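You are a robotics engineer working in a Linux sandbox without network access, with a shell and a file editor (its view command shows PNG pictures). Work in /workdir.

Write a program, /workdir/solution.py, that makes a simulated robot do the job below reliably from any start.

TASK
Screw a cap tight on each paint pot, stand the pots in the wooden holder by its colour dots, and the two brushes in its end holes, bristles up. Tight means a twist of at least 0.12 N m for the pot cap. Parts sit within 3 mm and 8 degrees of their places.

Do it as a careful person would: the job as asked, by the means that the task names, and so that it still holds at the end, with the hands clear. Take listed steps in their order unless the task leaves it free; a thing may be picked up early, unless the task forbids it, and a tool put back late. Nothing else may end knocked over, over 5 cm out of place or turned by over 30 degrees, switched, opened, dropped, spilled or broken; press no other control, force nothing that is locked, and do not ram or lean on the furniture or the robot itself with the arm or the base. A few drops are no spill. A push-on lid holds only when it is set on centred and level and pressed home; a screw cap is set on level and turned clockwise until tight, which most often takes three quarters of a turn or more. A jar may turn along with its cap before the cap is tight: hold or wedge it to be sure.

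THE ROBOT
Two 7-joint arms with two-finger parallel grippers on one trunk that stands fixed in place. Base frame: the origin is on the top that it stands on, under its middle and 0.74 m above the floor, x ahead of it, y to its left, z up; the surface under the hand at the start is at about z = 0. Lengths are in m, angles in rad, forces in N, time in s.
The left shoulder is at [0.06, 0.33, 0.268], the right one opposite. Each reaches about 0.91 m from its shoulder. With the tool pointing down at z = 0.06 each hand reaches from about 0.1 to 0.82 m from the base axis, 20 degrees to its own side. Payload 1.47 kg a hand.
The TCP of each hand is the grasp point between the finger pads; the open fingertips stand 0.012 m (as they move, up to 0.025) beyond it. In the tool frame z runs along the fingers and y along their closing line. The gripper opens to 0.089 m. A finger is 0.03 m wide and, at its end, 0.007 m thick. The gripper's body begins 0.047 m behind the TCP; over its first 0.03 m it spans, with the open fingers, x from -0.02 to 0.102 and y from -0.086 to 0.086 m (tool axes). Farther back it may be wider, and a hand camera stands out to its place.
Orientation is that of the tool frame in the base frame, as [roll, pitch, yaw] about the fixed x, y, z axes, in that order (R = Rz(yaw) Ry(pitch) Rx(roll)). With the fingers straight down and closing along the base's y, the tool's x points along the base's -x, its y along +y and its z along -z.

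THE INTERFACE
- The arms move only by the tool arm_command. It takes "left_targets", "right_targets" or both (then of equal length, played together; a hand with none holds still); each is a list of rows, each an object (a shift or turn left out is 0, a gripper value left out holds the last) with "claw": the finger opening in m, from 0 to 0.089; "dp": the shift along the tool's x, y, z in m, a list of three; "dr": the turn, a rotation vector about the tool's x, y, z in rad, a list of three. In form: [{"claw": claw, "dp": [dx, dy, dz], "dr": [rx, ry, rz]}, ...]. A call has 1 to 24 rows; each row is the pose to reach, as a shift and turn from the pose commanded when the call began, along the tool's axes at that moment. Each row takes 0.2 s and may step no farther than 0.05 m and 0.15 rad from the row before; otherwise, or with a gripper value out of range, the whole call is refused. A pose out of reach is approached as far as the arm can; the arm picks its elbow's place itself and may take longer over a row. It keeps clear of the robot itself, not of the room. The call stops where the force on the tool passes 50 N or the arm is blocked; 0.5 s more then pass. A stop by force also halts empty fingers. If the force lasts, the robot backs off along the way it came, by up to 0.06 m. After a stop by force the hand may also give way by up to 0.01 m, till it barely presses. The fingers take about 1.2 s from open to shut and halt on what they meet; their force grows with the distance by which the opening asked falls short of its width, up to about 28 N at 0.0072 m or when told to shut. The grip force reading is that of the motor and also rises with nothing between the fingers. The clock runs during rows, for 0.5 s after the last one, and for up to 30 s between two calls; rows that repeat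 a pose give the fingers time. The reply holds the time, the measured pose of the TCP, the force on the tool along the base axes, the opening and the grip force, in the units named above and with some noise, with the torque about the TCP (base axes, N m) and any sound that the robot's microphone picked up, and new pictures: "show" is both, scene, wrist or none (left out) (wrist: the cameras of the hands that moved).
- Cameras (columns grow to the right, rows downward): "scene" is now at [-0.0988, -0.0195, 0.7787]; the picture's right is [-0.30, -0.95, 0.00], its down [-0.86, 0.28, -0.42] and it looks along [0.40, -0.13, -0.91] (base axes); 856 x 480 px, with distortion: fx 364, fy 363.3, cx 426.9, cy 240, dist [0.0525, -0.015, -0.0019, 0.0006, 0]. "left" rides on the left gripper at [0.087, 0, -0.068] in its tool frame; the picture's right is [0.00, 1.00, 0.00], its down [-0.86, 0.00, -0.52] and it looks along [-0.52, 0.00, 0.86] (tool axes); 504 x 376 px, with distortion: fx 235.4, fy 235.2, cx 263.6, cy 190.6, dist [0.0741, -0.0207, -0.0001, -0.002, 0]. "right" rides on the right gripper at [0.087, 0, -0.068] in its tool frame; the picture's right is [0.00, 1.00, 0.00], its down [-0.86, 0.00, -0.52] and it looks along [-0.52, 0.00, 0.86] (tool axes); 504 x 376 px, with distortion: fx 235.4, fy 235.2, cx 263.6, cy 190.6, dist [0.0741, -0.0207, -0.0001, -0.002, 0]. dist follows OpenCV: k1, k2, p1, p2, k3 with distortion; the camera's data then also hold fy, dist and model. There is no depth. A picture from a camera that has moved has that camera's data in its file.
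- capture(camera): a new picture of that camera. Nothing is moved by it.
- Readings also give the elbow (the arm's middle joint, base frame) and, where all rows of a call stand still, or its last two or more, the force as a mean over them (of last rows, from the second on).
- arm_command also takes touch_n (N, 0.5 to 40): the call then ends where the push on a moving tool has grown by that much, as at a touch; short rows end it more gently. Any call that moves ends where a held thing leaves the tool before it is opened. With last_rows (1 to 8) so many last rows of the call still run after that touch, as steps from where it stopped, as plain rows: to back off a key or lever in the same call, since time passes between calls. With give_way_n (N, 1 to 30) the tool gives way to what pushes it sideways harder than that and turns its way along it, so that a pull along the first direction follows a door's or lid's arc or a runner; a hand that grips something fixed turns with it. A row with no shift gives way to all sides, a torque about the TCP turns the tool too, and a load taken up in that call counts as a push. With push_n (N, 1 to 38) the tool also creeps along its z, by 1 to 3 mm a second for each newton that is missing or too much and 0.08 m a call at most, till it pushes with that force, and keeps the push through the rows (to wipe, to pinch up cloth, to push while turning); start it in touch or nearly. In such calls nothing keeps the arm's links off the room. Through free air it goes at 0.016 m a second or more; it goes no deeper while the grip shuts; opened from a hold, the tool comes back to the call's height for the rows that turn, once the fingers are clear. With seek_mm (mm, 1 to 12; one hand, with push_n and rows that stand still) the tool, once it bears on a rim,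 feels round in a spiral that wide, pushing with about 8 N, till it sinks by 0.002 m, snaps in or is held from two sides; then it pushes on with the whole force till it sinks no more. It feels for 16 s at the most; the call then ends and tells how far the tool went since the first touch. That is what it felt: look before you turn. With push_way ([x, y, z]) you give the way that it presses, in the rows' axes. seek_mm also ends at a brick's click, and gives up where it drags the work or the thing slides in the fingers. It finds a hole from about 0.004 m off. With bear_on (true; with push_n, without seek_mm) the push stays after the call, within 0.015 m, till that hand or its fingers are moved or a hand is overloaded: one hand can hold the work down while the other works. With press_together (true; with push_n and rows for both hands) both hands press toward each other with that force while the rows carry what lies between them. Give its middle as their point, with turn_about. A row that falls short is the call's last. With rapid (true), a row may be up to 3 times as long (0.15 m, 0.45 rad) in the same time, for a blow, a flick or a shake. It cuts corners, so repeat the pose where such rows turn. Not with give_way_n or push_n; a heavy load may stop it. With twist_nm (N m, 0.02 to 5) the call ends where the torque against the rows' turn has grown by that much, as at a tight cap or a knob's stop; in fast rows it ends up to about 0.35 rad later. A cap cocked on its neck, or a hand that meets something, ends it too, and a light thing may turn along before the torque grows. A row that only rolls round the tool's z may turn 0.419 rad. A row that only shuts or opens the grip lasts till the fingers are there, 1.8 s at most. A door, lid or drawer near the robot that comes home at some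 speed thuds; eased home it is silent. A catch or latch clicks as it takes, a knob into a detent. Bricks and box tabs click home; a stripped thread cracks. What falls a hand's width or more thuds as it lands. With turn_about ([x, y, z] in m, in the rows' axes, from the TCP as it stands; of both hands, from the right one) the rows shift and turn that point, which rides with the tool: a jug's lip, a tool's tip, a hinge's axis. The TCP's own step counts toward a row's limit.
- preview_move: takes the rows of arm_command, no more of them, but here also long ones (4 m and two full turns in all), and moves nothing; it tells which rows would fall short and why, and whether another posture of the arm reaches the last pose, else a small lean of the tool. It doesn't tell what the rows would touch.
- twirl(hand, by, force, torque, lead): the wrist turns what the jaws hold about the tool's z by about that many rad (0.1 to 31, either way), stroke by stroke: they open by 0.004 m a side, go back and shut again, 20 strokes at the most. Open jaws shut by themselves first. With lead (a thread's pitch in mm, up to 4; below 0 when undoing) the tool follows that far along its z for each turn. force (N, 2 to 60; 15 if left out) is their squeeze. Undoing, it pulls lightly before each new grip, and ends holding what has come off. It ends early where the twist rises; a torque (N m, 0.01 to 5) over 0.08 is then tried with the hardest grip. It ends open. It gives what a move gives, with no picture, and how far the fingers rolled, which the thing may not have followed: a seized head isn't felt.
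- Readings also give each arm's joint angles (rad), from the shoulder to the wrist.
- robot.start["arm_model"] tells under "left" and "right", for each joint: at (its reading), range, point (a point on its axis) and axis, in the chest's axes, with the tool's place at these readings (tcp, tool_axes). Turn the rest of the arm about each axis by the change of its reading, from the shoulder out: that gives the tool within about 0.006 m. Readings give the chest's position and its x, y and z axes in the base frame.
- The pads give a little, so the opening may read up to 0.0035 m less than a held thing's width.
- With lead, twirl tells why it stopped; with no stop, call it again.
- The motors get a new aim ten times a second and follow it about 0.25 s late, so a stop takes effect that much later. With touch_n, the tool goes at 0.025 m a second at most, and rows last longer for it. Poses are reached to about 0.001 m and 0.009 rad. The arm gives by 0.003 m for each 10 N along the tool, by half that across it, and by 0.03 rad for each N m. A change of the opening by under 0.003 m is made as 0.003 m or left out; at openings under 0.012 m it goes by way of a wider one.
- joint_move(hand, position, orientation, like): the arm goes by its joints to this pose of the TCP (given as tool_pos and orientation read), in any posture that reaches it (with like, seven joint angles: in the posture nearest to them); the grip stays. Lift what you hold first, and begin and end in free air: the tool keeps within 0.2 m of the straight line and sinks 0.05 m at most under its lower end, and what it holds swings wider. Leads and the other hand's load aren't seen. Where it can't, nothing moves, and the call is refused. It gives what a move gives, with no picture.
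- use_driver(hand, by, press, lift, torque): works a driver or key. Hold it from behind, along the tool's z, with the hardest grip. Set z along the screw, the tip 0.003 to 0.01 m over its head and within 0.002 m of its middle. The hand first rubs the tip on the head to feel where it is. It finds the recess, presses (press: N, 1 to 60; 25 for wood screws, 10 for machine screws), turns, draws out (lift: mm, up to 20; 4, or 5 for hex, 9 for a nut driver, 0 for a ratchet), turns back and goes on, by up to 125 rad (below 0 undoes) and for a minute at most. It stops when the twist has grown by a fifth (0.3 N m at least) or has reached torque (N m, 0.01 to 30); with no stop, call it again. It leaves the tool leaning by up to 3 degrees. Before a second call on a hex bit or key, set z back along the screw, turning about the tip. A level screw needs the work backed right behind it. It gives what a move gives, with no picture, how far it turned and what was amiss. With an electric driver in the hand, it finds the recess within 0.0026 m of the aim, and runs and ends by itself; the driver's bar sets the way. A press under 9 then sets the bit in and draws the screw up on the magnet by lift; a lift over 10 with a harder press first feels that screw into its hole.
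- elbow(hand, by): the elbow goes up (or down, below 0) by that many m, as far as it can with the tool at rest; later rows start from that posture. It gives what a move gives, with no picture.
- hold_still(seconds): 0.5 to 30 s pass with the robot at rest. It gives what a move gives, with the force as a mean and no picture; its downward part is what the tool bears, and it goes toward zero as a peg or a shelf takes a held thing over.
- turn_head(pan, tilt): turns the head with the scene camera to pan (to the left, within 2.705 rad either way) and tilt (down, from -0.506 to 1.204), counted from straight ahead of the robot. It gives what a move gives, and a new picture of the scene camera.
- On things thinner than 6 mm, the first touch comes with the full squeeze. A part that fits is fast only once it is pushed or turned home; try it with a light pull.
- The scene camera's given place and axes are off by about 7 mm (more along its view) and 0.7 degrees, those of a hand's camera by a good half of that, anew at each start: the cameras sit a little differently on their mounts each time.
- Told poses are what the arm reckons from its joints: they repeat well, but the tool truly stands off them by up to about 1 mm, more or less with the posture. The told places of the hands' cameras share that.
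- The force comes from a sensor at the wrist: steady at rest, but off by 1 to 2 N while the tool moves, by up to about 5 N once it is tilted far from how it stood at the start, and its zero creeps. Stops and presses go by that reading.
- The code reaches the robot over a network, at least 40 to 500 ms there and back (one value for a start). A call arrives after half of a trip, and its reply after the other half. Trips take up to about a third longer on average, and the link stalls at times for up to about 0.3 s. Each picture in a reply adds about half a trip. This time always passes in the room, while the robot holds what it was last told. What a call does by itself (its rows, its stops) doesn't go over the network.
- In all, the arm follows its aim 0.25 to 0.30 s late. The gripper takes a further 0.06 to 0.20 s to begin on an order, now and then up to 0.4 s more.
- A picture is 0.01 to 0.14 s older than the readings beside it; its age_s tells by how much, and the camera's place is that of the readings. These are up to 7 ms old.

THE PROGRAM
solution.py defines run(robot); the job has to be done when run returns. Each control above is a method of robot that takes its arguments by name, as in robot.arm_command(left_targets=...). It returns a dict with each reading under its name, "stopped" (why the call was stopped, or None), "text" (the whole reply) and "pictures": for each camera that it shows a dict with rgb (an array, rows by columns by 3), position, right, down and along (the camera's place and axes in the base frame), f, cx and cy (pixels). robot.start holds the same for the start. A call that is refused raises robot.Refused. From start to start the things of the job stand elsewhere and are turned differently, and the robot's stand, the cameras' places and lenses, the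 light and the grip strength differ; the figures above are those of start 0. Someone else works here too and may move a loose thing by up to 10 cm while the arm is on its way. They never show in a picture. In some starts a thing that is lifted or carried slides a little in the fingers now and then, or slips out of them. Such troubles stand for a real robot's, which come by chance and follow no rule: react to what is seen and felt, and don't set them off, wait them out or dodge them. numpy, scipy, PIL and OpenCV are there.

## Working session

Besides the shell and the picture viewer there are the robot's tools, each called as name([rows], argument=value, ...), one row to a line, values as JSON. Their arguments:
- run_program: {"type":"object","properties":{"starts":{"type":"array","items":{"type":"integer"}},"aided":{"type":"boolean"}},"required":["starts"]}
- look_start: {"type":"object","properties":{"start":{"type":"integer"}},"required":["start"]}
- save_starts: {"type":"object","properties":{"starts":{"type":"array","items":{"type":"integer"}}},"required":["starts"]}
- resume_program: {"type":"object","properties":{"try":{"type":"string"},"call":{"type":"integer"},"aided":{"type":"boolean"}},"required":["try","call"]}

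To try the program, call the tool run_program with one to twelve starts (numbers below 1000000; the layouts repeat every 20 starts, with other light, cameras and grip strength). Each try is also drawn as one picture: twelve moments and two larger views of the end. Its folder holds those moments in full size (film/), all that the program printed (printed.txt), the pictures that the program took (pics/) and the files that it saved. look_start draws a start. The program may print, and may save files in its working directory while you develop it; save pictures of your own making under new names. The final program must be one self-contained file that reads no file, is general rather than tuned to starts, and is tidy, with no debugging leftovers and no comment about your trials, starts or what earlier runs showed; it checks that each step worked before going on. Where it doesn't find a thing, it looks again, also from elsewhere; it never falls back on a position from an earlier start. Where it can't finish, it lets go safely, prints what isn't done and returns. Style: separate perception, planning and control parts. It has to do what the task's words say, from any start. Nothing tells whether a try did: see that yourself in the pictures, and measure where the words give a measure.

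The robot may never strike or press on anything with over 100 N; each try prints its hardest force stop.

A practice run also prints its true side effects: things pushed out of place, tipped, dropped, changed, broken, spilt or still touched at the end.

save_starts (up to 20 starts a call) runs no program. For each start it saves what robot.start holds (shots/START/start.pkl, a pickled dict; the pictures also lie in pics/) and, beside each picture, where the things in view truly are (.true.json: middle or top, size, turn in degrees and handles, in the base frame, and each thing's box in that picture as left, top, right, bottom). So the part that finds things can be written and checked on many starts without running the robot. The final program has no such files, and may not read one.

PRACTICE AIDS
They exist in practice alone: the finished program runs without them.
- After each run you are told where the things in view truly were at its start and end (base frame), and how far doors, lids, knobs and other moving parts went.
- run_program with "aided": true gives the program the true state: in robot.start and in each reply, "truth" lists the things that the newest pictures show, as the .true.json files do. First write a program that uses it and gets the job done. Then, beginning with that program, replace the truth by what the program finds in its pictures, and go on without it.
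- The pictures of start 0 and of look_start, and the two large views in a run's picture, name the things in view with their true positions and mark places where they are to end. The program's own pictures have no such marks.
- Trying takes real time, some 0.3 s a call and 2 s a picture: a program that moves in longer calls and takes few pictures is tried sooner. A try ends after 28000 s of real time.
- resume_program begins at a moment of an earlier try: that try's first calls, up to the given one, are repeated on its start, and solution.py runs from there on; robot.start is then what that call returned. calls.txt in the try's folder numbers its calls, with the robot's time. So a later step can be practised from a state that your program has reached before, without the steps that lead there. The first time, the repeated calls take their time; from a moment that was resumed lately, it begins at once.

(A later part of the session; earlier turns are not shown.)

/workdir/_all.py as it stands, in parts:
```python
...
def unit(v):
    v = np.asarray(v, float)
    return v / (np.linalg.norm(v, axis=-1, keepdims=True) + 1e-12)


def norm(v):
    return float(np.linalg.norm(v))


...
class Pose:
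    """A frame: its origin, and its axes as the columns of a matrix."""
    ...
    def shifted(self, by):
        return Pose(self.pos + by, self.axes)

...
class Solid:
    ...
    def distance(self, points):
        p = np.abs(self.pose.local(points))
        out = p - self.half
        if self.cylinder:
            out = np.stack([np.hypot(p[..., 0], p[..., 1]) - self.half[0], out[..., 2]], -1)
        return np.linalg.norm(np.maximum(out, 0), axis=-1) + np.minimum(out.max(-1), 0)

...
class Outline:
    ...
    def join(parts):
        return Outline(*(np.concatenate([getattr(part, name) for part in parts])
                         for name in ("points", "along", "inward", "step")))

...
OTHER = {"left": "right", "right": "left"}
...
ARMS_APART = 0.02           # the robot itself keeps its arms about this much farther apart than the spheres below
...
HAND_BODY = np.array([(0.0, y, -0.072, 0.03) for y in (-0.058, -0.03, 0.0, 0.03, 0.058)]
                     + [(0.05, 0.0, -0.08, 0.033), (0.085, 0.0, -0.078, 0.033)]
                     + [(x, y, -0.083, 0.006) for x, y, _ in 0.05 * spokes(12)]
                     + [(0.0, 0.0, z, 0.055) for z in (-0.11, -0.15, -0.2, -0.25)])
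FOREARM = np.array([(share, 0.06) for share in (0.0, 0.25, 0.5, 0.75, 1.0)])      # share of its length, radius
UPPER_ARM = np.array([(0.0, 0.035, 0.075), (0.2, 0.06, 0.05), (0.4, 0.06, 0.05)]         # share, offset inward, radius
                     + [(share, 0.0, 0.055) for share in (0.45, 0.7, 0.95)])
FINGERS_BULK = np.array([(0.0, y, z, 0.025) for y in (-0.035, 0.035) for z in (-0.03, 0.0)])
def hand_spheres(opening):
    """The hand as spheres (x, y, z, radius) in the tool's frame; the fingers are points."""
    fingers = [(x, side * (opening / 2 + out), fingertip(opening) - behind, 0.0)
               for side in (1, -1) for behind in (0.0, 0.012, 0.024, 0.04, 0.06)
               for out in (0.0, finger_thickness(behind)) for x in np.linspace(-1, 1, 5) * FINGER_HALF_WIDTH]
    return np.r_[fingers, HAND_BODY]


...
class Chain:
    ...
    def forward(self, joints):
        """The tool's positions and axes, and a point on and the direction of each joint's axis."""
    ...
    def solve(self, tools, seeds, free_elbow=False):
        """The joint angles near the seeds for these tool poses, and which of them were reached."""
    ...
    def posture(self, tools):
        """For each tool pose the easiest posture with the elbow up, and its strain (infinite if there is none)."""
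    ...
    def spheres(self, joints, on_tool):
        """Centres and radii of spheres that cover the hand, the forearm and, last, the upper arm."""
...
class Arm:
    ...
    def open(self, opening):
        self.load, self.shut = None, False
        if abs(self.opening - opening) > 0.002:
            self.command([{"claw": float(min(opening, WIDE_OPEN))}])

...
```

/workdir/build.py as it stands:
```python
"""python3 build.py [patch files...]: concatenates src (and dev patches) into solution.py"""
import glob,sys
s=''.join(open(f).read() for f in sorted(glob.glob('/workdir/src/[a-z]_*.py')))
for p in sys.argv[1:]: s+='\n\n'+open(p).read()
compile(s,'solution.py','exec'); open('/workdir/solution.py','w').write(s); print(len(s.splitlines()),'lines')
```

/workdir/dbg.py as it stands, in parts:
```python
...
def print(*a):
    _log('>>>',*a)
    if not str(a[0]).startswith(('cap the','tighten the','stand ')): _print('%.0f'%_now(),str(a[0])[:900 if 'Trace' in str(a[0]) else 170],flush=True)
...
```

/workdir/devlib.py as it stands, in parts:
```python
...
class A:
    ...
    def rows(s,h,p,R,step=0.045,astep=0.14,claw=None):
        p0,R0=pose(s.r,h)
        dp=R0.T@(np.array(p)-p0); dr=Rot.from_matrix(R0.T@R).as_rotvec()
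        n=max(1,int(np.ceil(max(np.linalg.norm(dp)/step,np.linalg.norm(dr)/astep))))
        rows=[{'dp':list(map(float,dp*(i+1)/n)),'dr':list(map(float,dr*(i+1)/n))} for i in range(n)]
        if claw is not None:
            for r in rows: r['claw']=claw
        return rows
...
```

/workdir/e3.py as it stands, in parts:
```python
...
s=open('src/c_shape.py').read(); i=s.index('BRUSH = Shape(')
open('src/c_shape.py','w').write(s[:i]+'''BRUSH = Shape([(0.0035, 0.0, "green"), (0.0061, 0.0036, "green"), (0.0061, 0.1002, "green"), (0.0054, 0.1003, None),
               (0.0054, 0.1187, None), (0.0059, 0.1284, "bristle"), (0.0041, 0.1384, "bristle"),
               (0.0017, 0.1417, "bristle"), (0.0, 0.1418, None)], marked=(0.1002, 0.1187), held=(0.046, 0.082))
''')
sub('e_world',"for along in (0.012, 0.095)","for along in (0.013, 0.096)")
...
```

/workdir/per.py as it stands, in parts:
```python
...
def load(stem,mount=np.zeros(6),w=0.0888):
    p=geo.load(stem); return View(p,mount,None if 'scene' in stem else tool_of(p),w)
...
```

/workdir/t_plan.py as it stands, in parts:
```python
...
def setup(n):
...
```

run_program(starts=[12,13], aided=true)

```text
start 12: the program ran to its end; ended at 99 s after 369 calls; force stops 0; side effects: none; picture: runs/039_start12/film.png
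truly, at the start (base frame, m): paint pot middle [0.482, -0.172, 0.031], turned 118.0 degrees; paint pot middle [0.443, 0.068, 0.031], turned 57.0 degrees; paint pot middle [0.427, -0.312, 0.031], turned -47.0 degrees; paint pot middle [0.491, -0.1, 0.031], turned -11.0 degrees; paint pot middle [0.459, -0.227, 0.031], turned -103.0 degrees; paint pot middle [0.459, -0.022, 0.031], turned -74.0 degrees; chubby brush middle [0.358, 0.11, 0.025], turned -90.0 degrees; chubby brush middle [0.358, -0.36, 0.025], turned -90.0 degrees; pot cap middle [0.14, 0.061, 0.007], turned 69.0 degrees; pot cap middle [0.24, -0.006, 0.016], turned -170.0 degrees; pot cap middle [0.235, -0.103, 0.016], turned -72.0 degrees; pot cap middle [0.22, -0.165, 0.016], turned -124.0 degrees; pot cap middle [0.188, -0.254, 0.012], turned 110.0 degrees; pot cap middle [0.254, -0.343, 0.016], turned 3.0 degrees; paint holder middle [0.357, -0.125, 0.021], turned -90.0 degrees; paints project board middle [0.462, -0.125, 0.013], turned -90.0 degrees
truly, at the end (base frame, m): paint pot middle [0.482, -0.172, 0.031], turned 118.0 degrees; paint pot middle [0.443, 0.068, 0.031], turned 57.0 degrees; paint pot middle [0.427, -0.312, 0.031], turned -47.0 degrees; paint pot middle [0.491, -0.1, 0.031], turned -11.0 degrees; paint pot middle [0.459, -0.227, 0.031], turned -103.0 degrees; paint pot middle [0.459, -0.022, 0.031], turned -74.0 degrees; chubby brush middle [0.358, 0.11, 0.025], turned -90.0 degrees; chubby brush middle [0.358, -0.36, 0.025], turned -90.0 degrees; pot cap middle [0.14, 0.061, 0.007], turned 69.0 degrees; pot cap middle [0.24, -0.006, 0.016], turned -170.0 degrees; pot cap middle [0.235, -0.103, 0.016], turned -72.0 degrees; pot cap middle [0.22, -0.165, 0.016], turned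 -124.0 degrees; pot cap middle [0.188, -0.254, 0.012], turned 110.0 degrees; pot cap middle [0.254, -0.343, 0.016], turned 3.0 degrees; blue tape gun middle [0.313, 0.577, 0.029], turned 5.0 degrees

start 13: the program ran to its end; ended at 94 s after 369 calls; force stops 0; side effects: none; picture: runs/039_start13/film.png
truly, at the start (base frame, m): paint pot middle [0.459, -0.059, 0.031], turned -90.0 degrees; paint pot middle [0.459, 0.146, 0.031], turned -86.0 degrees; paint pot middle [0.444, -0.203, 0.031], turned 13.0 degrees; paint pot middle [0.459, 0.009, 0.031], turned -80.0 degrees; paint pot middle [0.468, -0.111, 0.031], turned -18.0 degrees; paint pot middle [0.459, 0.078, 0.031], turned -74.0 degrees; chubby brush middle [0.358, 0.21, 0.025], turned -90.0 degrees; chubby brush middle [0.358, -0.26, 0.025], turned -90.0 degrees; pot cap middle [0.204, 0.162, 0.016], turned -138.0 degrees; pot cap middle [0.214, 0.085, 0.016], turned -160.0 degrees; pot cap middle [0.278, 0.04, 0.016], turned -17.0 degrees; pot cap middle [0.199, -0.048, 0.016], turned 85.0 degrees; pot cap middle [0.265, -0.127, 0.016], turned -110.0 degrees; pot cap middle [0.203, -0.147, 0.016], turned 31.0 degrees; paints leaflet middle [0.621, -0.025, 0.142], turned -90.0 degrees; paint holder middle [0.357, -0.025, 0.021], turned -90.0 degrees
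truly, at the end (base frame, m): paint pot middle [0.459, -0.059, 0.031], turned -90.0 degrees; paint pot middle [0.459, 0.146, 0.031], turned -86.0 degrees; paint pot middle [0.444, -0.203, 0.031], turned 13.0 degrees; paint pot middle [0.459, 0.009, 0.031], turned -80.0 degrees; paint pot middle [0.468, -0.111, 0.031], turned -18.0 degrees; paint pot middle [0.459, 0.078, 0.031], turned -74.0 degrees; chubby brush middle [0.358, 0.21, 0.025], turned -90.0 degrees; chubby brush middle [0.358, -0.26, 0.025], turned -90.0 degrees; pot cap middle [0.204, 0.162, 0.016], turned -138.0 degrees; pot cap middle [0.214, 0.085, 0.016], turned -160.0 degrees; pot cap middle [0.278, 0.04, 0.016], turned -17.0 degrees; pot cap middle [0.199, -0.048, 0.016], turned 85.0 degrees; pot cap middle [0.265, -0.127, 0.016], turned -110.0 degrees; pot cap middle [0.203, -0.147, 0.016], turned 31.0 degrees; blue tape gun middle [0.313, 0.677, 0.029], turned 5.0 degrees
```

```bash
cd /workdir && python3 build.py && python3 - <<'EOF'
import pickle,re,collections
D=pickle.load(open('runs/039_start12/prev.pkl','rb'))
for i in (0,50,100,200): print(D[i]['text'][:420].replace('\n',' | '),'\n')
print(collections.Counter(tuple(re.findall(r'row (\d): ([^;]*);',d['text'])) for d in D).most_common(8))
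EOF
```

```text
2291 lines
left hand would fall short: row 2 (row 2: the arm would meet the other arm; short by 0.05 m and 0.0 rad; no clear posture reaches the last pose from here) 

left hand would fall short: row 2 (row 2: the arm would meet the other arm; short by 0.061 m and 0.0 rad; no clear posture reaches the last pose from here) 

left hand would fall short: row 2 (row 2: the arm would meet the other arm; short by 0.088 m and 0.0 rad; no clear posture reaches the last pose from here) 

right hand would fall short: row 1, 2 (row 1: the arm would meet the other arm; short by 0.009 m and 0.052 rad; no clear posture reaches the last pose from here) 

[((('2', 'the arm would meet the other arm'),), 309), ((('1', 'the arm would meet the other arm'),), 29), ((('2', "the arm would meet the robot's body"),), 19), ((), 3)]
```

```bash
cd /workdir && cat > t_keep6.py <<'EOF'
from t_plan import *
import re
np.set_printoptions(precision=0,suppress=True,linewidth=200)
def data():
    out=[]
    for n in (12,13):
        w,P,arms=setup(n)
        for d in pickle.load(open(f'runs/039_start{n}/prev.pkl','rb')):
            m=re.search(r'row (\d): ([^;]*); short by ([\d.]+) m and ([\d.]+) rad',d['text'])
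            if not m or m[1]!='2' or 'other arm' not in m[2]: continue
            a,b=Pose(*d['a']),Pose(*d['b']); p=b.shifted(float(m[3])*unit(a.pos-b.pos))
            ch=P.chains[d['side']]; q,c=ch.posture([p]); q=q[0]
            if not np.isfinite(c[0]): q=ch.solve([p],[d['q']])[0][0]
            out.append((n,P,d,p,q))
    return out
def pairs(P,d,q):
    on=hand_spheres(0.052); (c,),r=P.chains[d['side']].spheres(q[None],on)
    (o,),orr=P.chains[OTHER[d['side']]].spheres(d['oq'][None],np.r_[HAND_BODY,FINGERS_BULK]); orr[-len(FOREARM)-len(UPPER_ARM):]+=ARMS_APART
    G=np.linalg.norm(c[:,None]-o,axis=-1)-r[:,None]-orr; i,j=np.unravel_index(G.argmin(),G.shape)
    col=min((s.distance(c)-r).min() for s in P.chains[OTHER[d['side']]].column)
    return G.min(),i-len(on),j-len(o),col
if __name__=='__main__':
    D=data(); rows=[(n,d['side'],d['az'],d['z'],d['yaw'],*pairs(P,d,q)) for n,P,d,p,q in D]
    g=np.array([min(r[5],r[8]) for r in rows])*1e3; print(len(g),np.percentile(g,[0,10,25,50,75,90,100]))
    for side in ('left','right'):
      for az in (5,25,45,65,85):
        print(side,az,' | '.join(' '.join('%3.0f'%(1e3*min(r[5],r[8])) for r in rows if r[0]==12 and r[1]==side and r[2]==az and r[3]==z) for z in (0.04,0.08,0.11,0.14,0.17,0.21)))
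    print(Counter((r[6],r[7]) for r in rows if min(r[5],r[8])>0.003).most_common())
EOF
python3 t_keep6.py
```

```text
648 [-56. -34. -23. -11.  -4.   5.  21.]
left 5 -28 -28  18 -14 | -33 -21 -33  21 -10  -7 | -33 -33  14 -16 -22 | -17 -27 -22   5 -39 -26 | -27 -51 -23 -16 -52 -28 | -24 -33 -25 -28 -37 -14
left 25 -10  -7 -13  15 -16  -5 | -13 -11 -16  14  -7 -16 | -16 -14 -19   7  -5  -2 |   1 -14  -4 -20 -23  -2 |   0 -20 -14 -33 -24  -2 |  -4  -7 -19 -25 -10  -5
left 45  -8  -8  -8  -6  -8 -10 |  -9  -9   3  -4  -9 -11 |  -2  -8   4  -4  -3   7 |  11   4 -13 -16  -5   7 |  11   5 -22 -17 -13   8 |  12   3  -6  -2 -11  12
left 65  -3  -3  -3  -2  -3 -10 |  -7  -7  -4  -6  -7  -9 |  -7  -7   2  -6 -18   3 |  -7   1  -6  -7  -3   4 |  -7   6 -17  -9   3   6 |  -1  12  -6  -8   4  10
left 85 -16 -16 -16 -10 -13 |  -8  -8  -8  -8  -8 | -15 -15 -15 -23  -6 | -14 -16 -16 -23 -15 | -18 -16  -9 -15 -19 | -11  -5  -4  -7  -3  -4
right 5  |  |  | -33 | -42 -53 -41 -46 | 
right 25 -37 -37 -26   6 | -37 -34 -39 -11 -31 | -39 -40 -39 -27 -24 | -23 -36 -27 -34 -42 -23 | -22 -48 -28 -52 -51 -24 | -39 -29 -42 -40 -36 -30
right 45 -26 -24 -23 -11 -27 | -25 -25 -27 -17 -14 | -21 -22 -25 -19 -12 -10 |  -7 -16 -29 -29 -14  -6 |  -7 -15 -43 -35 -22  -6 | -13 -12 -39 -18  -9 -17
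right 65 -10 -10 -10 -10 -10 -18 | -10 -10   5 -10 -10 -16 |  -9  -5   4  -5 -16   5 |   6   9 -20  -6 -32   9 |   8  10 -19 -13 -29   9 |   3   4  -5  -5 -34   1
right 85  -3  -3  -3  -6  -9 |  -0  -4  -4  -4  -8 |   3  -4   7 -27  -6 |  -7  11   1  -6  -5 | -15  13 -12   1 -11 |  -5  15  -8   2  -7
[((np.int64(-4), np.int64(-6)), 20), ((np.int64(-11), np.int64(-6)), 12), ((np.int64(-23), np.int64(-6)), 7), ((np.int64(0), np.int64(-6)), 5), ((np.int64(-2), np.int64(-6)), 5), ((np.int64(-19), np.int64(-6)), 5), ((np.int64(-1), np.int64(-6)), 4), ((np.int64(-3), np.int64(-4)), 4), ((np.int64(-3), np.int64(-6)), 3), ((np.int64(-2), np.int64(-4)), 3), ((np.int64(-10), np.int64(-6)), 3), ((np.int64(-12), np.int64(-6)), 2), ((np.int64(-4), np.int64(-5)), 2), ((np.int64(-9), np.int64(-6)), 1), ((np.int64(-17), np.int64(-6)), 1), ((np.int64(-2), np.int64(-5)), 1), ((np.int64(-3), np.int64(-5)), 1)]
```

```bash
cd /workdir && cat > t_keep7.py <<'EOF'
from t_keep6 import *
D=data(); rows=[]
for n,P,d,p,q in D:
    on=hand_spheres(0.052); (c,),r=P.chains[d['side']].spheres(q[None],on); o=P.chains[OTHER[d['side']]]
    _,_,piv,sp=o.forward(d['oq'][None]); g,_,_,col=pairs(P,d,q)
    rows.append((c,r,piv[0,1],piv[0,2],o.inward*sp[0,1],min(g,col)))
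base=np.array([r[-1] for r in rows]); res=[]
for share in (0,0.05,0.1,0.2):
  for off in np.arange(0.05,0.101,0.005):
    dist=np.array([(np.linalg.norm(c-(s+share*(e-s)+off*ax),axis=1)-r).min() for c,r,s,e,ax,_ in rows])-ARMS_APART
    for rad in np.arange(0.02,0.075,0.0025):
        g=np.minimum(base,dist-rad)*1e3
        res.append((np.mean(np.maximum(g-1,0)**2)*8+np.mean(np.minimum(g,0)**2),share,off,rad,np.sum(g>4),np.sum(g>1),np.median(g)))
g=base*1e3; print(np.mean(np.maximum(g-1,0)**2)*8+np.mean(np.minimum(g,0)**2),np.sum(g>4),np.sum(g>1),np.median(g))
for r in sorted(res)[:8]: print(['%.4g'%x for x in r])
for r in sorted(res,key=lambda r:r[0]+10*r[4])[:5]: print(['%.4g'%x for x in r])
EOF
python3 t_keep7.py
```

```text
444.27710264828727 72 93 -10.637187912472083
['430.6', '0.05', '0.08', '0.0375', '55', '75', '-12.66']
['430.7', '0.05', '0.075', '0.0425', '55', '75', '-12.7']
['430.7', '0.05', '0.07', '0.0475', '52', '72', '-12.98']
['430.8', '0.05', '0.085', '0.0325', '55', '77', '-12.57']
['430.9', '0', '0.095', '0.0225', '51', '76', '-12.52']
['431', '0.05', '0.065', '0.0525', '49', '71', '-13.16']
['431.1', '0.05', '0.09', '0.0275', '57', '78', '-12.52']
['431.3', '0', '0.09', '0.0275', '49', '73', '-12.69']
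['470.1', '0.05', '0.06', '0.0625', '15', '32', '-16.65']
['494.6', '0.05', '0.05', '0.0725', '13', '29', '-17.7']
['487.8', '0.05', '0.07', '0.055', '14', '25', '-18.05']
['497.9', '0.05', '0.065', '0.06', '13', '20', '-18.34']
['479.6', '0.05', '0.055', '0.0675', '15', '30', '-17.32']
```

```bash
cd /workdir && cp -r src src_bak12 && python3 build.py && python3 lint.py | head; wc -l src/*.py solution.py; ls runs | tail -5
```

```text
2291 lines
undefined []
unused []
attrs? []
long []
   204 src/a_base.py
   243 src/b_view.py
   148 src/c_shape.py
   148 src/d_holder.py
   402 src/e_world.py
   125 src/f_chain.py
   376 src/g_plan.py
   163 src/h_arm.py
   379 src/i_work.py
   103 src/j_job.py
  2291 solution.py
  4582 total
038_start512
038_start515
038_start518
039_start12
039_start13
```

```bash
cd /workdir && cat src/f_chain.py
```

```text
# ======================================================================================
# Planning
# ======================================================================================

OUTWARD = {"left": 1, "right": -1}
OTHER = {"left": "right", "right": "left"}
# The part of each joint's range that plans use, and the zone at its ends that they shun.
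JOINT_LOW = np.array([-2.8, -1.3, -2.8, 0.9, -2.8, -0.6, -2.95])
JOINT_HIGH = np.array([2.8, 1.5, 2.8, 3.06, 2.8, 2.8, 2.95])
JOINT_SHUN = np.array([0.5, 0.4, 0.5, 0.4, 0.5, 0.8, 0.7])
WRIST_ROLL = 2.7            # how far the last joint may go in a stroke of screwing
VISE_OPENING = 0.06         # of the fingers round a pot that is held in the air
ARMS_APART = 0.02           # the robot itself keeps its arms about this much farther apart than the spheres below
SAFE_HEIGHT = 0.075         # whatever is this high clears any pot
JUMP_HEIGHT = 0.17          # moves by the joints begin and end at least this high
HEAD_POST = [Solid(level_pose(0, 0, 0.04), (0.057, 0.057, 0.045), cylinder=True),
             Solid(level_pose(-0.03, 0, 0.098), (0.11, 0.032, 0.018)),
             Solid(level_pose(0, 0, 0.45), (0.045, 0.045, 0.35), cylinder=True)]
WALL_BESIDE_MAT = 0.33      # on the right there is a wall, on the left a neighbour's low things
HAND_BODY = np.array([(0.0, y, -0.072, 0.03) for y in (-0.058, -0.03, 0.0, 0.03, 0.058)]
                     + [(0.05, 0.0, -0.08, 0.033), (0.085, 0.0, -0.078, 0.033)]
                     + [(x, y, -0.083, 0.006) for x, y, _ in 0.05 * spokes(12)]
                     + [(0.0, 0.0, z, 0.055) for z in (-0.11, -0.15, -0.2, -0.25)])
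FOREARM = np.array([(share, 0.06) for share in (0.0, 0.25, 0.5, 0.75, 1.0)])      # share of its length, radius
UPPER_ARM = np.array([(0.0, 0.035, 0.075), (0.2, 0.06, 0.05), (0.4, 0.06, 0.05)]         # share, offset inward, radius
                     + [(share, 0.0, 0.055) for share in (0.45, 0.7, 0.95)])
FINGERS_BULK = np.array([(0.0, y, z, 0.025) for y in (-0.035, 0.035) for z in (-0.03, 0.0)])


def hand_spheres(opening):
    """The hand as spheres (x, y, z, radius) in the tool's frame; the fingers are points."""
    fingers = [(x, side * (opening / 2 + out), fingertip(opening) - behind, 0.0)
               for side in (1, -1) for behind in (0.0, 0.012, 0.024, 0.04, 0.06)
               for out in (0.0, finger_thickness(behind)) for x in np.linspace(-1, 1, 5) * FINGER_HALF_WIDTH]
    return np.r_[fingers, HAND_BODY]


def load_spheres(shape, grip):
    heights = np.linspace(-0.5, 0.5, 2 + int(shape.length / 0.02)) * shape.length
    points = (heights[:, None, None] * UP + shape.radius * spokes(10)).reshape(-1, 3)
    return np.c_[grip.place(points), np.zeros(len(points))]


class Chain:
    """The kinematics of one arm; all methods work on many postures at once."""

    def __init__(self, start, side):
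        model = start["arm_model"][side]
        chest = Pose(np.array(start["chest position"]), np.array(start["chest axes"]).T)
        self.zero = np.array(model["at"])
        self.pivots = chest.place(np.array(model["point"]))
        self.spindles = unit(np.array(model["axis"]) @ chest.axes.T)
        self.tool = chest @ Pose(np.array(model["tcp"]), np.array(model["tool_axes"]).T)
        self.shoulder = self.pivots[0]
        self.inward = -OUTWARD[side]
        self.column = [Solid(level_pose(*at_height(self.shoulder + ahead * X, half[2])), half, cylinder=True)
                       for ahead, half in ((0.007, (0.074, 0.074, 0.05)), (0.0, (0.06, 0.06, 0.165)))]

    def forward(self, joints):
        """The tool's positions and axes, and a point on and the direction of each joint's axis."""
        shift, spin = np.zeros((len(joints), 3)), np.tile(np.eye(3), (len(joints), 1, 1))
        pivots, spindles = [], []
        for pivot, spindle, angles in zip(self.pivots, self.spindles, (joints - self.zero).T):
            pivots.append(spin @ pivot + shift)
            spindles.append(spin @ spindle)
            spin = spin @ Rotation.from_rotvec(np.outer(angles, spindle)).as_matrix()
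            shift = pivots[-1] - spin @ pivot
        return spin @ self.tool.pos + shift, spin @ self.tool.axes, np.stack(pivots, 1), np.stack(spindles, 1)

    def poses(self, joints):
        return [Pose(*pose) for pose in zip(*self.forward(np.array(joints))[:2])]

    def solve(self, tools, seeds, free_elbow=False):
        """The joint angles near the seeds for these tool poses, and which of them were reached."""
        pos, axes = stacked(tools)
        joints = np.array(seeds, float)
        for _ in range(30):
            at, facing, pivots, spindles = self.forward(joints)
            miss = np.c_[pos - at, 0.15 * np.cross(facing, axes, axis=1).sum(2)]
            reached = (np.linalg.norm(miss, axis=1) < 1e-4) & (np.sum(facing * axes, (1, 2)) > 2)
            if reached.all():
                break
            rates = np.concatenate([np.cross(spindles, at[:, None] - pivots), 0.3 * spindles], 2)
            rates[:, 2] *= free_elbow
            damped = rates.transpose(0, 2, 1) @ rates + 1e-4 * np.eye(6)
            step = (rates @ np.linalg.solve(damped, miss[..., None]))[..., 0]
            joints += step / np.maximum(np.abs(step).max(1, keepdims=True) / 0.4, 1)
        return joints, reached

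    def posture(self, tools):
        """For each tool pose the easiest posture with the elbow up, and its strain (infinite if there is none)."""
        pos, axes = stacked(tools)
        wrist = pos - 0.25 * axes[:, :, 2] - self.shoulder
        trials = []
        for forearm_roll in (0.0, 1.7, -1.7) if np.min(-axes[:, 2, 2]) < 0.8 else (0.0,):
            seeds = np.tile([0.0, 0.0, 0.0, 2.3, forearm_roll, 1.0, 0.0], (len(tools), 1))
            seeds[:, 0] = self.spindles[0, 2] * np.arctan2(wrist[:, 1], wrist[:, 0])
            _, facing, _, spindles = self.forward(seeds)
            sine = np.einsum("nij,ni->n", np.cross(facing[:, :, :2], axes[:, :, :2], axis=1), spindles[:, 6])
            seeds[:, 6] = np.arctan2(sine, np.sum(facing[:, :, :2] * axes[:, :, :2], (1, 2)))
            joints, reached = self.solve(tools, seeds)
            joints = wrap(joints)
            trials.append((joints, np.where(reached, self.strain(joints), np.inf)))
        joints, strain = (np.array(part) for part in zip(*trials))
        best = strain.argmin(0), range(len(tools))
        return joints[best], strain[best]

    @staticmethod
    def strain(joints):
        margin = np.minimum(joints - JOINT_LOW, JOINT_HIGH - joints)
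        stretch = np.maximum(joints[..., 1], 0.0)
        strain = np.sum(ramp(margin, JOINT_SHUN, 0.0) ** 2, -1) + 0.05 * np.abs(joints[..., 4]) + 0.8 * stretch ** 2
        return np.where(margin.min(-1) > 0, strain, np.inf)

    def spheres(self, joints, on_tool):
        """Centres and radii of spheres that cover the hand, the forearm and, last, the upper arm."""
        pos, axes, pivots, spindles = self.forward(joints)
        shoulder, elbow, wrist = pivots[:, 1], pivots[:, 3], pivots[:, 5]
        links = ([wrist + share * (elbow - wrist) for share, _ in FOREARM]
                 + [shoulder + share * (pivots[:, 2] - shoulder) + offset * self.inward * spindles[:, 1]
                    for share, offset, _ in UPPER_ARM])
        centres = np.concatenate([pos[:, None] + on_tool[:, :3] @ axes.transpose(0, 2, 1), np.stack(links, 1)], 1)
        return centres, np.r_[on_tool[:, 3], FOREARM[:, -1], UPPER_ARM[:, -1]]
```

```bash
cd /workdir && cat src/g_plan.py
```

```text
ROOMY = 0.004               # a grasp with less room round the hand may fail through errors of measurement


@dataclass(frozen=True)
class Hold:
    """A way to take a thing; the angles are in degrees."""
    lean: float              # between the hand and the thing's axis
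    along: float = 0.0       # how far along that axis from the usual place
    roll: float = 0.0        # of the hand about itself: at a right angle, the fingers take the thing by its ends
    step: int = 15           # between the sides from which it is tried


def holds_on(shape):
    """The usual holds on a thing, and spare ones that only serve to get it out of a corner."""
    if shape is BRUSH:
        places = (-0.05, -0.035, -0.018, 0.0, 0.018, 0.035)
        return [Hold(65), Hold(75)], [Hold(lean, along) for lean in (55, 75, 90, 105, 125) for along in places]
    on_head, middle = (150, 165, 180, -130, -120), -shape.held.mean()
    by_cap = [Hold(lean) for lean in (0, 15, -15, 30, -30, 40, -40, 50, 60, 70, 80, *on_head)]
    by_ends = [Hold(90, middle, roll) for roll in (90, -90)]
    if shape is CAP:
        flat = [Hold(lean, step=5) for lean in (65, 70, 75, 80, 85)]
        return by_cap, by_ends + flat + [Hold(lean) for lean in (90, 100, 110, 120, 135)]
    body = middle - 0.004
    by_body = [Hold(lean, body) for lean in (50, 60, 70, 80, *on_head)]
    return by_cap + by_body, by_ends + [Hold(lean, along) for lean in (90, 105, 120, 135) for along in (0.0, body)]


@dataclass(eq=False)
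class Reach:
    """A tool pose that one arm can take."""
    side: str
    tool: Pose
    joints: np.ndarray
    cost: float
    opening: float
    detour: float = 0.0      # the cost of getting there from the arm's present posture
    room: float = 1.0        # the least gap to other things on the way in
    sweep: float = 0.0       # how far the hand can turn clockwise from there


def cheapest(reaches, what):
    best = min(reaches, key=lambda reach: reach.cost + reach.detour, default=None)
    if best is None or not np.isfinite(best.cost):
        raise Setback(f"there is no way to {what}")
    return best


def can(plan, *arguments):
    """Whether a plan can be made."""
    try:
        plan(*arguments)
    except Setback:
        return False
    return True


def raised(pose, height):
    """The pose, lifted to a height if it is lower."""
    return pose.shifted(max(0.0, height - pose.pos[2]) * UP)


def drawn_back(tool, height):
    """The tool pose, raised to a height: along its own axis, but at 45 degrees if that is flatter."""
    way = at_height(-tool.z / max(-tool.z[2], norm(tool.z[:2])), 1.0)
    return tool.shifted(max(0.0, height - tool.pos[2]) * way)


def filled_in(postures):
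    """Close-set postures along a path on which the joints turn evenly from one posture to the next."""
    legs = zip(postures, postures[1:])
    return np.concatenate([np.linspace(a, b, 2 + int(np.abs(b - a).sum() / 0.06)) for a, b in legs])


class Planner:
    """Chooses hands, grasps and paths. It reads the world and the arms' readings, and moves nothing."""

    def __init__(self, start, world, arms):
        self.world, self.arms = world, arms
        self.chains = {side: Chain(start, side) for side in arms}
        self.failed = []         # reaches that were tried in vain
        self.engaged = None      # the side whose hand already stands over the thing to be taken
        self.parks = {}
        self.choose_parks()

    def choose_parks(self):
        """Where each hand waits: ahead of its shoulder and, once the mat is known, well beside that."""
        for side, chain in self.chains.items():
            beside = OUTWARD[side] * (self.world.mat.pose.pos[1] - chain.shoulder[1]) + 0.46 if self.world.mat else 0.0
            place = chain.shoulder + 0.28 * X + OUTWARD[side] * np.clip(beside, 0.06, 0.24) * Y
            tool = Pose(at_height(place, 0.25), hand_axes(0.0))
            self.parks[side] = Reach(side, tool, chain.posture([tool])[0][0], 0.0, WIDE_OPEN)

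    # ----- clearances

    def gaps(self, side, joints, on_tool, other_joints, without=()):
        """For each posture: the least gap to the ground, and the least gap to anything else."""
        centres, radii = self.chains[side].spheres(joints, on_tool)
        world, other = self.world, self.chains[OTHER[side]]
        if world.mat is None:
            return np.full((2, len(joints)), 1.0)
        gap = np.full(centres.shape[:2], 1.0)
        for solid in world.solids(without) + world.rests + HEAD_POST + other.column:
            gap = np.minimum(gap, solid.distance(centres))
        x, y, z = np.moveaxis(world.mat.pose.local(centres), -1, 0)
        beside = MAT_SIZE[1] / 2 + WALL_BESIDE_MAT
        gap = np.minimum.reduce([gap, MAT_SIZE[0] / 2 - x, y + beside, np.maximum(beside - y, z - 0.15)])
        (others,), other_radii = other.spheres(other_joints[None], np.r_[HAND_BODY, FINGERS_BULK])
        other_radii[-len(FOREARM) - len(UPPER_ARM):] += ARMS_APART
        for centre, radius in zip(others, other_radii):
            gap = np.minimum(gap, np.linalg.norm(centres - centre, axis=-1) - radius)
        hand = slice(len(on_tool))
        for solid in self.chains[side].column:
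            gap[:, hand] = np.minimum(gap[:, hand], solid.distance(centres[:, hand]))
        for index in range(-len(UPPER_ARM), 0):
            to_link = np.linalg.norm(centres[:, hand] - centres[:, [index]], axis=-1) - radii[index]
            gap[:, hand] = np.minimum(gap[:, hand], to_link)
        return (world.ground_gap(centres) - radii).min(1), (gap - radii).min(1)

    def appraise(self, side, tools, opening, without=()):
        """A Reach for each tool pose, which is entered from above; the other arm is taken to be parked."""
        chain, hand = self.chains[side], hand_spheres(opening)
        (joints, cost), room = chain.posture(tools), np.ones(len(tools))
        for share in (0.0, 0.2, 0.55, 1.0):
            live = np.flatnonzero(np.isfinite(cost))
            if len(live):
                poses = [drawn_back(tools[i], tools[i].pos[2] + share * (JUMP_HEIGHT - tools[i].pos[2])) for i in live]
                above, reached = chain.solve(poses, joints[live])
                ground, gap = self.gaps(side, above, hand, self.parks[OTHER[side]].joints, without)
                free = reached & np.isfinite(chain.strain(above)) & (ground > 0.001) & (gap > 0.001)
                cost[live] += np.where(free, 0.7 * ramp(gap, 0.012, 0.0) ** 2, np.inf)
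                room[live] = np.minimum(room[live], gap)
        for old in self.failed:
            pos, axes = stacked(tools)
            near = (old.side == side) * (np.linalg.norm(pos - old.tool.pos, axis=1) < 0.03)
            cost += 0.8 * near * ramp(np.sum(axes * old.tool.axes, (1, 2)), 2.2, 3.0)
        detours = 0.03 * np.abs(joints - self.arms[side].joints).sum(1) + (self.engaged == OTHER[side])
        return [Reach(side, tool, joints[i], cost[i] + (math.pi - tool.tilt), opening, detours[i], room[i])
                for i, tool in enumerate(tools)]

    # ----- taking and placing

    def grasps(self, thing, hold, deepest, spare):
        """Tool poses, with their costs, that take a thing by a hold.

        It lies at most `deepest` behind the fingertips, which come in `spare` wider than it is.
        """
        shape, world = thing.shape, self.world
        frame = Pose.along(thing.pose.pos + (shape.held.mean() + hold.along) * thing.pose.z, thing.pose.z)
        near = [solid for solid in world.solids([thing]) + world.rests if solid.distance(frame.pos) < 0.06]
        hand = hand_axes(0.0, math.radians(hold.lean)) @ turn(math.radians(hold.roll) * UP)
        width = shape.span(hand[2])
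        tip = fingertip(width)
        contacts = np.array([(x, 0.0, tip - depth) for x in (0.0, 0.008, -0.008, 0.011, -0.011, 0.014, -0.014)
                             for depth in (0.009, 0.007, 0.0045, 0.003, 0.0015) if depth <= deepest])
        tips = np.array([(x, side * (width / 2 + out), tip) for side in (1, -1)
                         for out in (0.0, spare / 2 + finger_thickness(0.0))
                         for x in np.linspace(-1, 1, 7) * FINGER_HALF_WIDTH])
        band = contacts[:, None] + np.arange(*(shape.held - shape.held.mean()), 0.0005)[:, None] * hand[2]
        on_pad = 0.0005 * np.sum((band[..., 2] < tip) & (np.abs(band[..., 0]) < 0.0135), 1)
        weakness = 2 * ramp(on_pad, 0.013, 0.0) + 40 * np.abs(contacts[:, 0]) + 10 * (contacts[:, 2] - tip + 0.009)
        for azimuth in np.radians(range(0, 360, hold.step)):
            axes = frame.axes @ turn(azimuth * UP) @ hand
            if axes[2, 2] > -math.cos(math.radians(80 if shape is BRUSH else 68)) or abs(axes[2, 1]) > 0.55:
                continue
            origins = frame.pos - contacts @ axes.T
            points = origins[:, None] + tips @ axes.T
            room = np.min([points[..., 0] * 0 + 1] + [solid.distance(points) for solid in near], (0, 2))
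            gap = np.minimum(room, world.ground_gap(points).min(1))
            if shape is not BRUSH and abs(hold.lean) < 90:        # it is to be stood on its foot with this grip
                gap = np.minimum(gap, ((points - thing.foot) @ thing.pose.z).min(1))
            costs = np.where((gap > 0.0015) & (on_pad > 0.004), weakness, np.inf)
            best = np.argmin(costs + ramp(room, 1.5 * ROOMY, 0.0))
            if np.isfinite(costs[best]):
                yield Pose(origins[best], axes), costs[best]

    def placings(self, side, shape, grip, seat):
        """Reaches that put a thing, held so, on a seat."""
        target = seat.pose_for(shape).shifted(0.002 * UP * (seat.depth == 0))
        tools = [target.turned(spin * target.z) @ grip.inverse() for spin in np.radians(range(0, 360, 15))]
        without = [seat.host] if isinstance(seat.host, Thing) else []
        return self.appraise(side, tools, shape.span(grip.z) + 0.012, without)

    def delivery(self, side, seat):
        """The best Reach at a seat to which the arm can bring its load, and the tool pose a little above it."""
        load = self.arms[side].load
        reaches = self.placings(side, load.thing.shape, load.grip, seat)
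        for reach in sorted(reaches, key=lambda reach: reach.cost + reach.detour)[:6]:
            above = reach.tool.shifted((seat.depth + 0.022) * UP)
            if np.isfinite(reach.cost) and can(self.route, reach, above):
                return reach, above
        raise Setback(f"there is no way to set down the {load.thing}")

    def transfer(self, thing, seat):
        """The best Reach to take a thing with, so that the same hand can put it on a seat.

        A close fit needs a cap or pot that was measured standing level, and a hand whose camera sees past it.
        """
        usual, spare = holds_on(thing.shape)
        if seat.depth and thing.shape is not BRUSH:
            usual = [hold for hold in usual if abs(hold.lean) <= 15 and thing.pose.tilt < 0.1]
        choices = self._transfers(thing, seat, usual, cramped=False)
        if not any(choice.cost < 1.0 for choice in choices):
            choices += self._transfers(thing, seat, usual, cramped=True)
        for cramped in () if seat.depth else (False, True):
            if not any(choice.room > ROOMY for choice in choices):
                choices += self._transfers(thing, seat, spare, cramped)
        return cheapest(choices, f"move the {thing}")

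    def _transfers(self, thing, seat, holds, cramped):
        """Reaches that take a thing by one of these holds; their costs include putting it on the seat."""
        spare, deepest, price = (0.009, 0.003, 0.4) if cramped else (0.018, 0.009, 0.0)
        by_width, choices, places = defaultdict(list), [], {}
        for hold in holds:
            for tool, weakness in self.grasps(thing, hold, deepest, spare):
                by_width[thing.shape.span(thing.pose.z @ tool.axes)].append((hold, tool, weakness))
        for side, (width, grasps) in itertools.product(self.arms, by_width.items()):
            picks = self.appraise(side, [tool for _, tool, _ in grasps], width + spare, [thing])
            for (hold, tool, weakness), pick in zip(grasps, picks):
                pick.cost += weakness + price + 2.0 * ramp(pick.room, ROOMY, 0.001)
                if pick.cost < min((choice.cost + choice.detour for choice in choices), default=np.inf):
                    grip = tool.inverse() @ thing.pose
                    key = side, hold, *grip.pos.round(4)
                    places[key] = places.get(key) or self.placings(side, thing.shape, grip, seat)
                    pick.cost += min(place.cost + 0.08 * abs(place.joints[6] - pick.joints[6]) for place in places[key])
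                    choices += [pick] if np.isfinite(pick.cost) else []
        return choices

    def free_seats(self, shape, axis=UP):
        """A few places on the mat with room round them, handiest first."""
        mat = self.world.mat
        middles = mat.pose.place(
            level_grid((0.035 - MAT_SIZE[0] / 2, mat.leaflet_foot - 0.03), (-0.24, 0.24), 0.0, 0.01).reshape(-1, 3))
        middles[:, 2] += shape.reach_down(axis)
        points = middles + np.linspace(-0.5, 0.5, 7)[:, None, None] * shape.length * axis
        room = np.min([solid.distance(points).min(0) for solid in self.world.solids() + self.world.rests], 0)
        awkward = sum(np.abs(np.hypot(*(middles - chain.shoulder).T[:2]) - 0.42) for chain in self.chains.values())
        merit = np.where(room > shape.radius + 0.012, np.minimum(room, 0.06) - 0.1 * awkward, -np.inf)
        for _ in range(4):
            best = middles[merit.argmax()]
            if np.isfinite(merit.max()):
                yield Seat(mat, mat.pose.local(best - shape.length / 2 * axis), axis=tuple(axis))
            merit[np.linalg.norm(middles - best, axis=1) < 0.06] = -np.inf

    def moves(self, thing, axes):
        """The ways to take a thing to a free seat with one of these axes, as (Reach, Seat)."""
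        for seat in (seat for axis in axes for seat in self.free_seats(thing.shape, axis)):
            with suppress(Setback):
                yield self.transfer(thing, seat), seat

    def handy_moves(self, thing):
        """Moves after which a thing is as it is best taken: a brush lying, a pot upright, a cap flat."""
        if thing.shape is BRUSH:
            return self.moves(thing, (X, Y, -Y))
        if thing.shape is CAP:        # let go of aslant, a cap falls flat by itself
            return self.moves(thing, [UP, *unit(UP + 0.55 * spokes(6))])
        return self.moves(thing, [UP])

    def relay(self, thing):
        """A free seat to take a thing to. One that has fallen over may need several moves to be righted."""
        on_side = ((reach, seat) for reach, seat in self.moves(thing, spokes(8))
                   if any(self.handy_moves(replace(thing, pose=seat.pose_for(thing.shape)))))
        if thing.pose.tilt > 2.4:
            moves = itertools.chain(on_side, self.moves(thing, [-UP]))
        elif thing.pose.tilt > 1.0:
            moves = itertools.chain(sorted(self.handy_moves(thing), key=lambda move: move[0].cost), on_side)
        else:
            moves = self.handy_moves(thing)
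        tight = []
        for reach, seat in itertools.islice(moves, 12):
            if reach.room > ROOMY:
                return seat
            tight.append(seat)
        if not tight:
            raise Setback(f"there is no way to move the {thing}")
        return tight[0]

    def clearing(self, thing):
        """What to move next in order to shift a thing, and where to: itself, or a neighbour that hems it in."""
        with suppress(Setback):
            return thing, self.relay(thing)
        emptier = copy.copy(self)
        emptier.world = copy.copy(self.world)
        for other in sorted(self.world.things, key=lambda other: apart(other.pose.pos, thing.pose.pos))[1:5]:
            if other.stage in (None, Stage.OPEN, Stage.SCREWED):
                emptier.world.things = [kept for kept in emptier.world.things if kept is not other]
                if can(emptier.relay, thing):
                    return other, self.relay(other)
        raise Setback(f"there is no way to move the {thing}")

    # ----- screwing

    def windings(self, side, pos, without, longest):
        """Reaches from which a hand, fingers down round a cap at `pos`, can turn clockwise."""
        step = math.radians(10)
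        ring = self.appraise(side, [Pose(pos, hand_axes(-step * i)) for i in range(36)], CAP.width + 0.008, without)
        for first, start in enumerate(ring):
            worst = start.cost
            for count in range(1, int(longest / step) + 1):
                last, now = ring[(first + count - 1) % 36], ring[(first + count) % 36]
                worst = max(worst, now.cost)
                if not np.isfinite(worst) or max(abs(now.joints[6]), abs(last.joints[6])) > WRIST_ROLL:
                    break
                yield replace(start, cost=worst + 0.2 * start.cost + longest / (count * step), sweep=count * step)

    def screwing(self, pot):
        """The best Reach to screw down the cap of a standing pot from."""
        shape = POTS[pot.name, pot.stage or Stage.CAPPED]
        pos = pot.foot + (shape.length / 2 + shape.held[0] - 0.002 + fingertip(CAP.width)) * UP
        return cheapest([reach for side in self.arms for reach in self.windings(side, pos, [pot], 3.3)],
                        f"turn the cap of the {pot}")

    def vise(self, side, pot, grip):
        """Where one hand holds a pot by its cap, in the air, so that the other can take its body from the side."""
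        for height in (0.16, 0.19, 0.22):
            foot = np.array([0.27, 0.05 * OUTWARD[side], height])
            if np.isfinite(self.steadying(OTHER[side], foot, 0.0).cost):
                pos = foot + (grip.pos[2] + pot.shape.length / 2) * UP
                return cheapest(self.windings(side, pos, [], 1.6), f"hold up the {pot}")
        raise Setback(f"there is no room to tighten the {pot}")

    def steadying(self, side, foot, back):
        """The Reach that takes a pot's body from the side, below the other hand's fingers, or stands `back` from it."""
        axes = hand_axes(OUTWARD[side] * math.pi / 2, math.radians(-80))
        tool = Pose(foot + 0.010 * UP - (0.012 + back) * axes[:, 2], axes)
        return self.appraise(side, [tool], VISE_OPENING)[0]

    # ----- looking and travelling

    def viewpoint(self, side, point, azimuth):
        """The Reach, fingers down over a point, with the camera near an azimuth; None if there is none."""
        offsets = (0.0, 0.3, -0.3, 0.6, -0.6)
        reaches = self.appraise(side, [Pose(point, hand_axes(azimuth + offset)) for offset in offsets], WIDE_OPEN)
        return next((reach for reach in reaches if reach.cost < 1.5), None)

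    def route(self, reach, goal):
        """A clear path that rises, swings over, and comes down to a goal near a Reach.

        Returns the postures of the swing, between which the joints turn evenly, and whether the change
        of posture is so big that it is to be made by the joints.
        """
        side = reach.side
        arm, chain = self.arms[side], self.chains[side]
        far = np.abs(arm.joints - reach.joints).max() > 0.7
        by_joints = (far and not arm.load) or angle_between(arm.tool.z, goal.z) > 0.8
        lowest = JUMP_HEIGHT if by_joints else (SAFE_HEIGHT + arm.hang()) * (apart(arm.tool.pos, goal.pos) > 0.03)
        on_tool = hand_spheres(arm.opening)
        if arm.load:
            on_tool = np.r_[on_tool, load_spheres(arm.load.thing.shape, arm.load.grip)]

        def gaps(postures):
            return np.minimum(*self.gaps(side, filled_in(postures), on_tool, self.arms[OTHER[side]].joints))

        start, end = chain.solve([arm.tool, goal], [arm.joints, reach.joints])[0]
        heights = [lowest] + [height for height in np.arange(0.11, 0.33, 0.035) if height > lowest]
        trials = []
        for detour, height in itertools.product((None, 0 * X, -0.05 * X, 0.05 * X), heights):
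            ends = [drawn_back(arm.tool, height), drawn_back(goal, height)]
            (first,), up = chain.solve(ends[:1], [arm.joints], free_elbow=True)
            (last,), over = chain.solve(ends[1:], [end])
            stops, midway = [first, last], True
            if detour is not None:
                middle = Pose((ends[0].pos + ends[1].pos) / 2 + detour, chain.poses([(first + last) / 2])[0].axes)
                (via,), midway = chain.solve([middle], [(first + last) / 2])
                stops.insert(1, via)
            if up and over and midway:
                rise, across, descent = (gaps(leg) for leg in ([start, first], stops, [last, end]))
                if rise.min() > min(0.002, rise[0]) - 0.001 and descent.min() > 0.0:
                    if across.min() > 0.012:
                        return stops, by_joints
                    trials.append((across.min(), stops))
        widest = max((gap for gap, _ in trials), default=0.0)
        if widest < 0.0005:
            raise Setback("there is no clear path")
        return next(stops for gap, stops in trials if gap > widest - 0.002), by_joints
```

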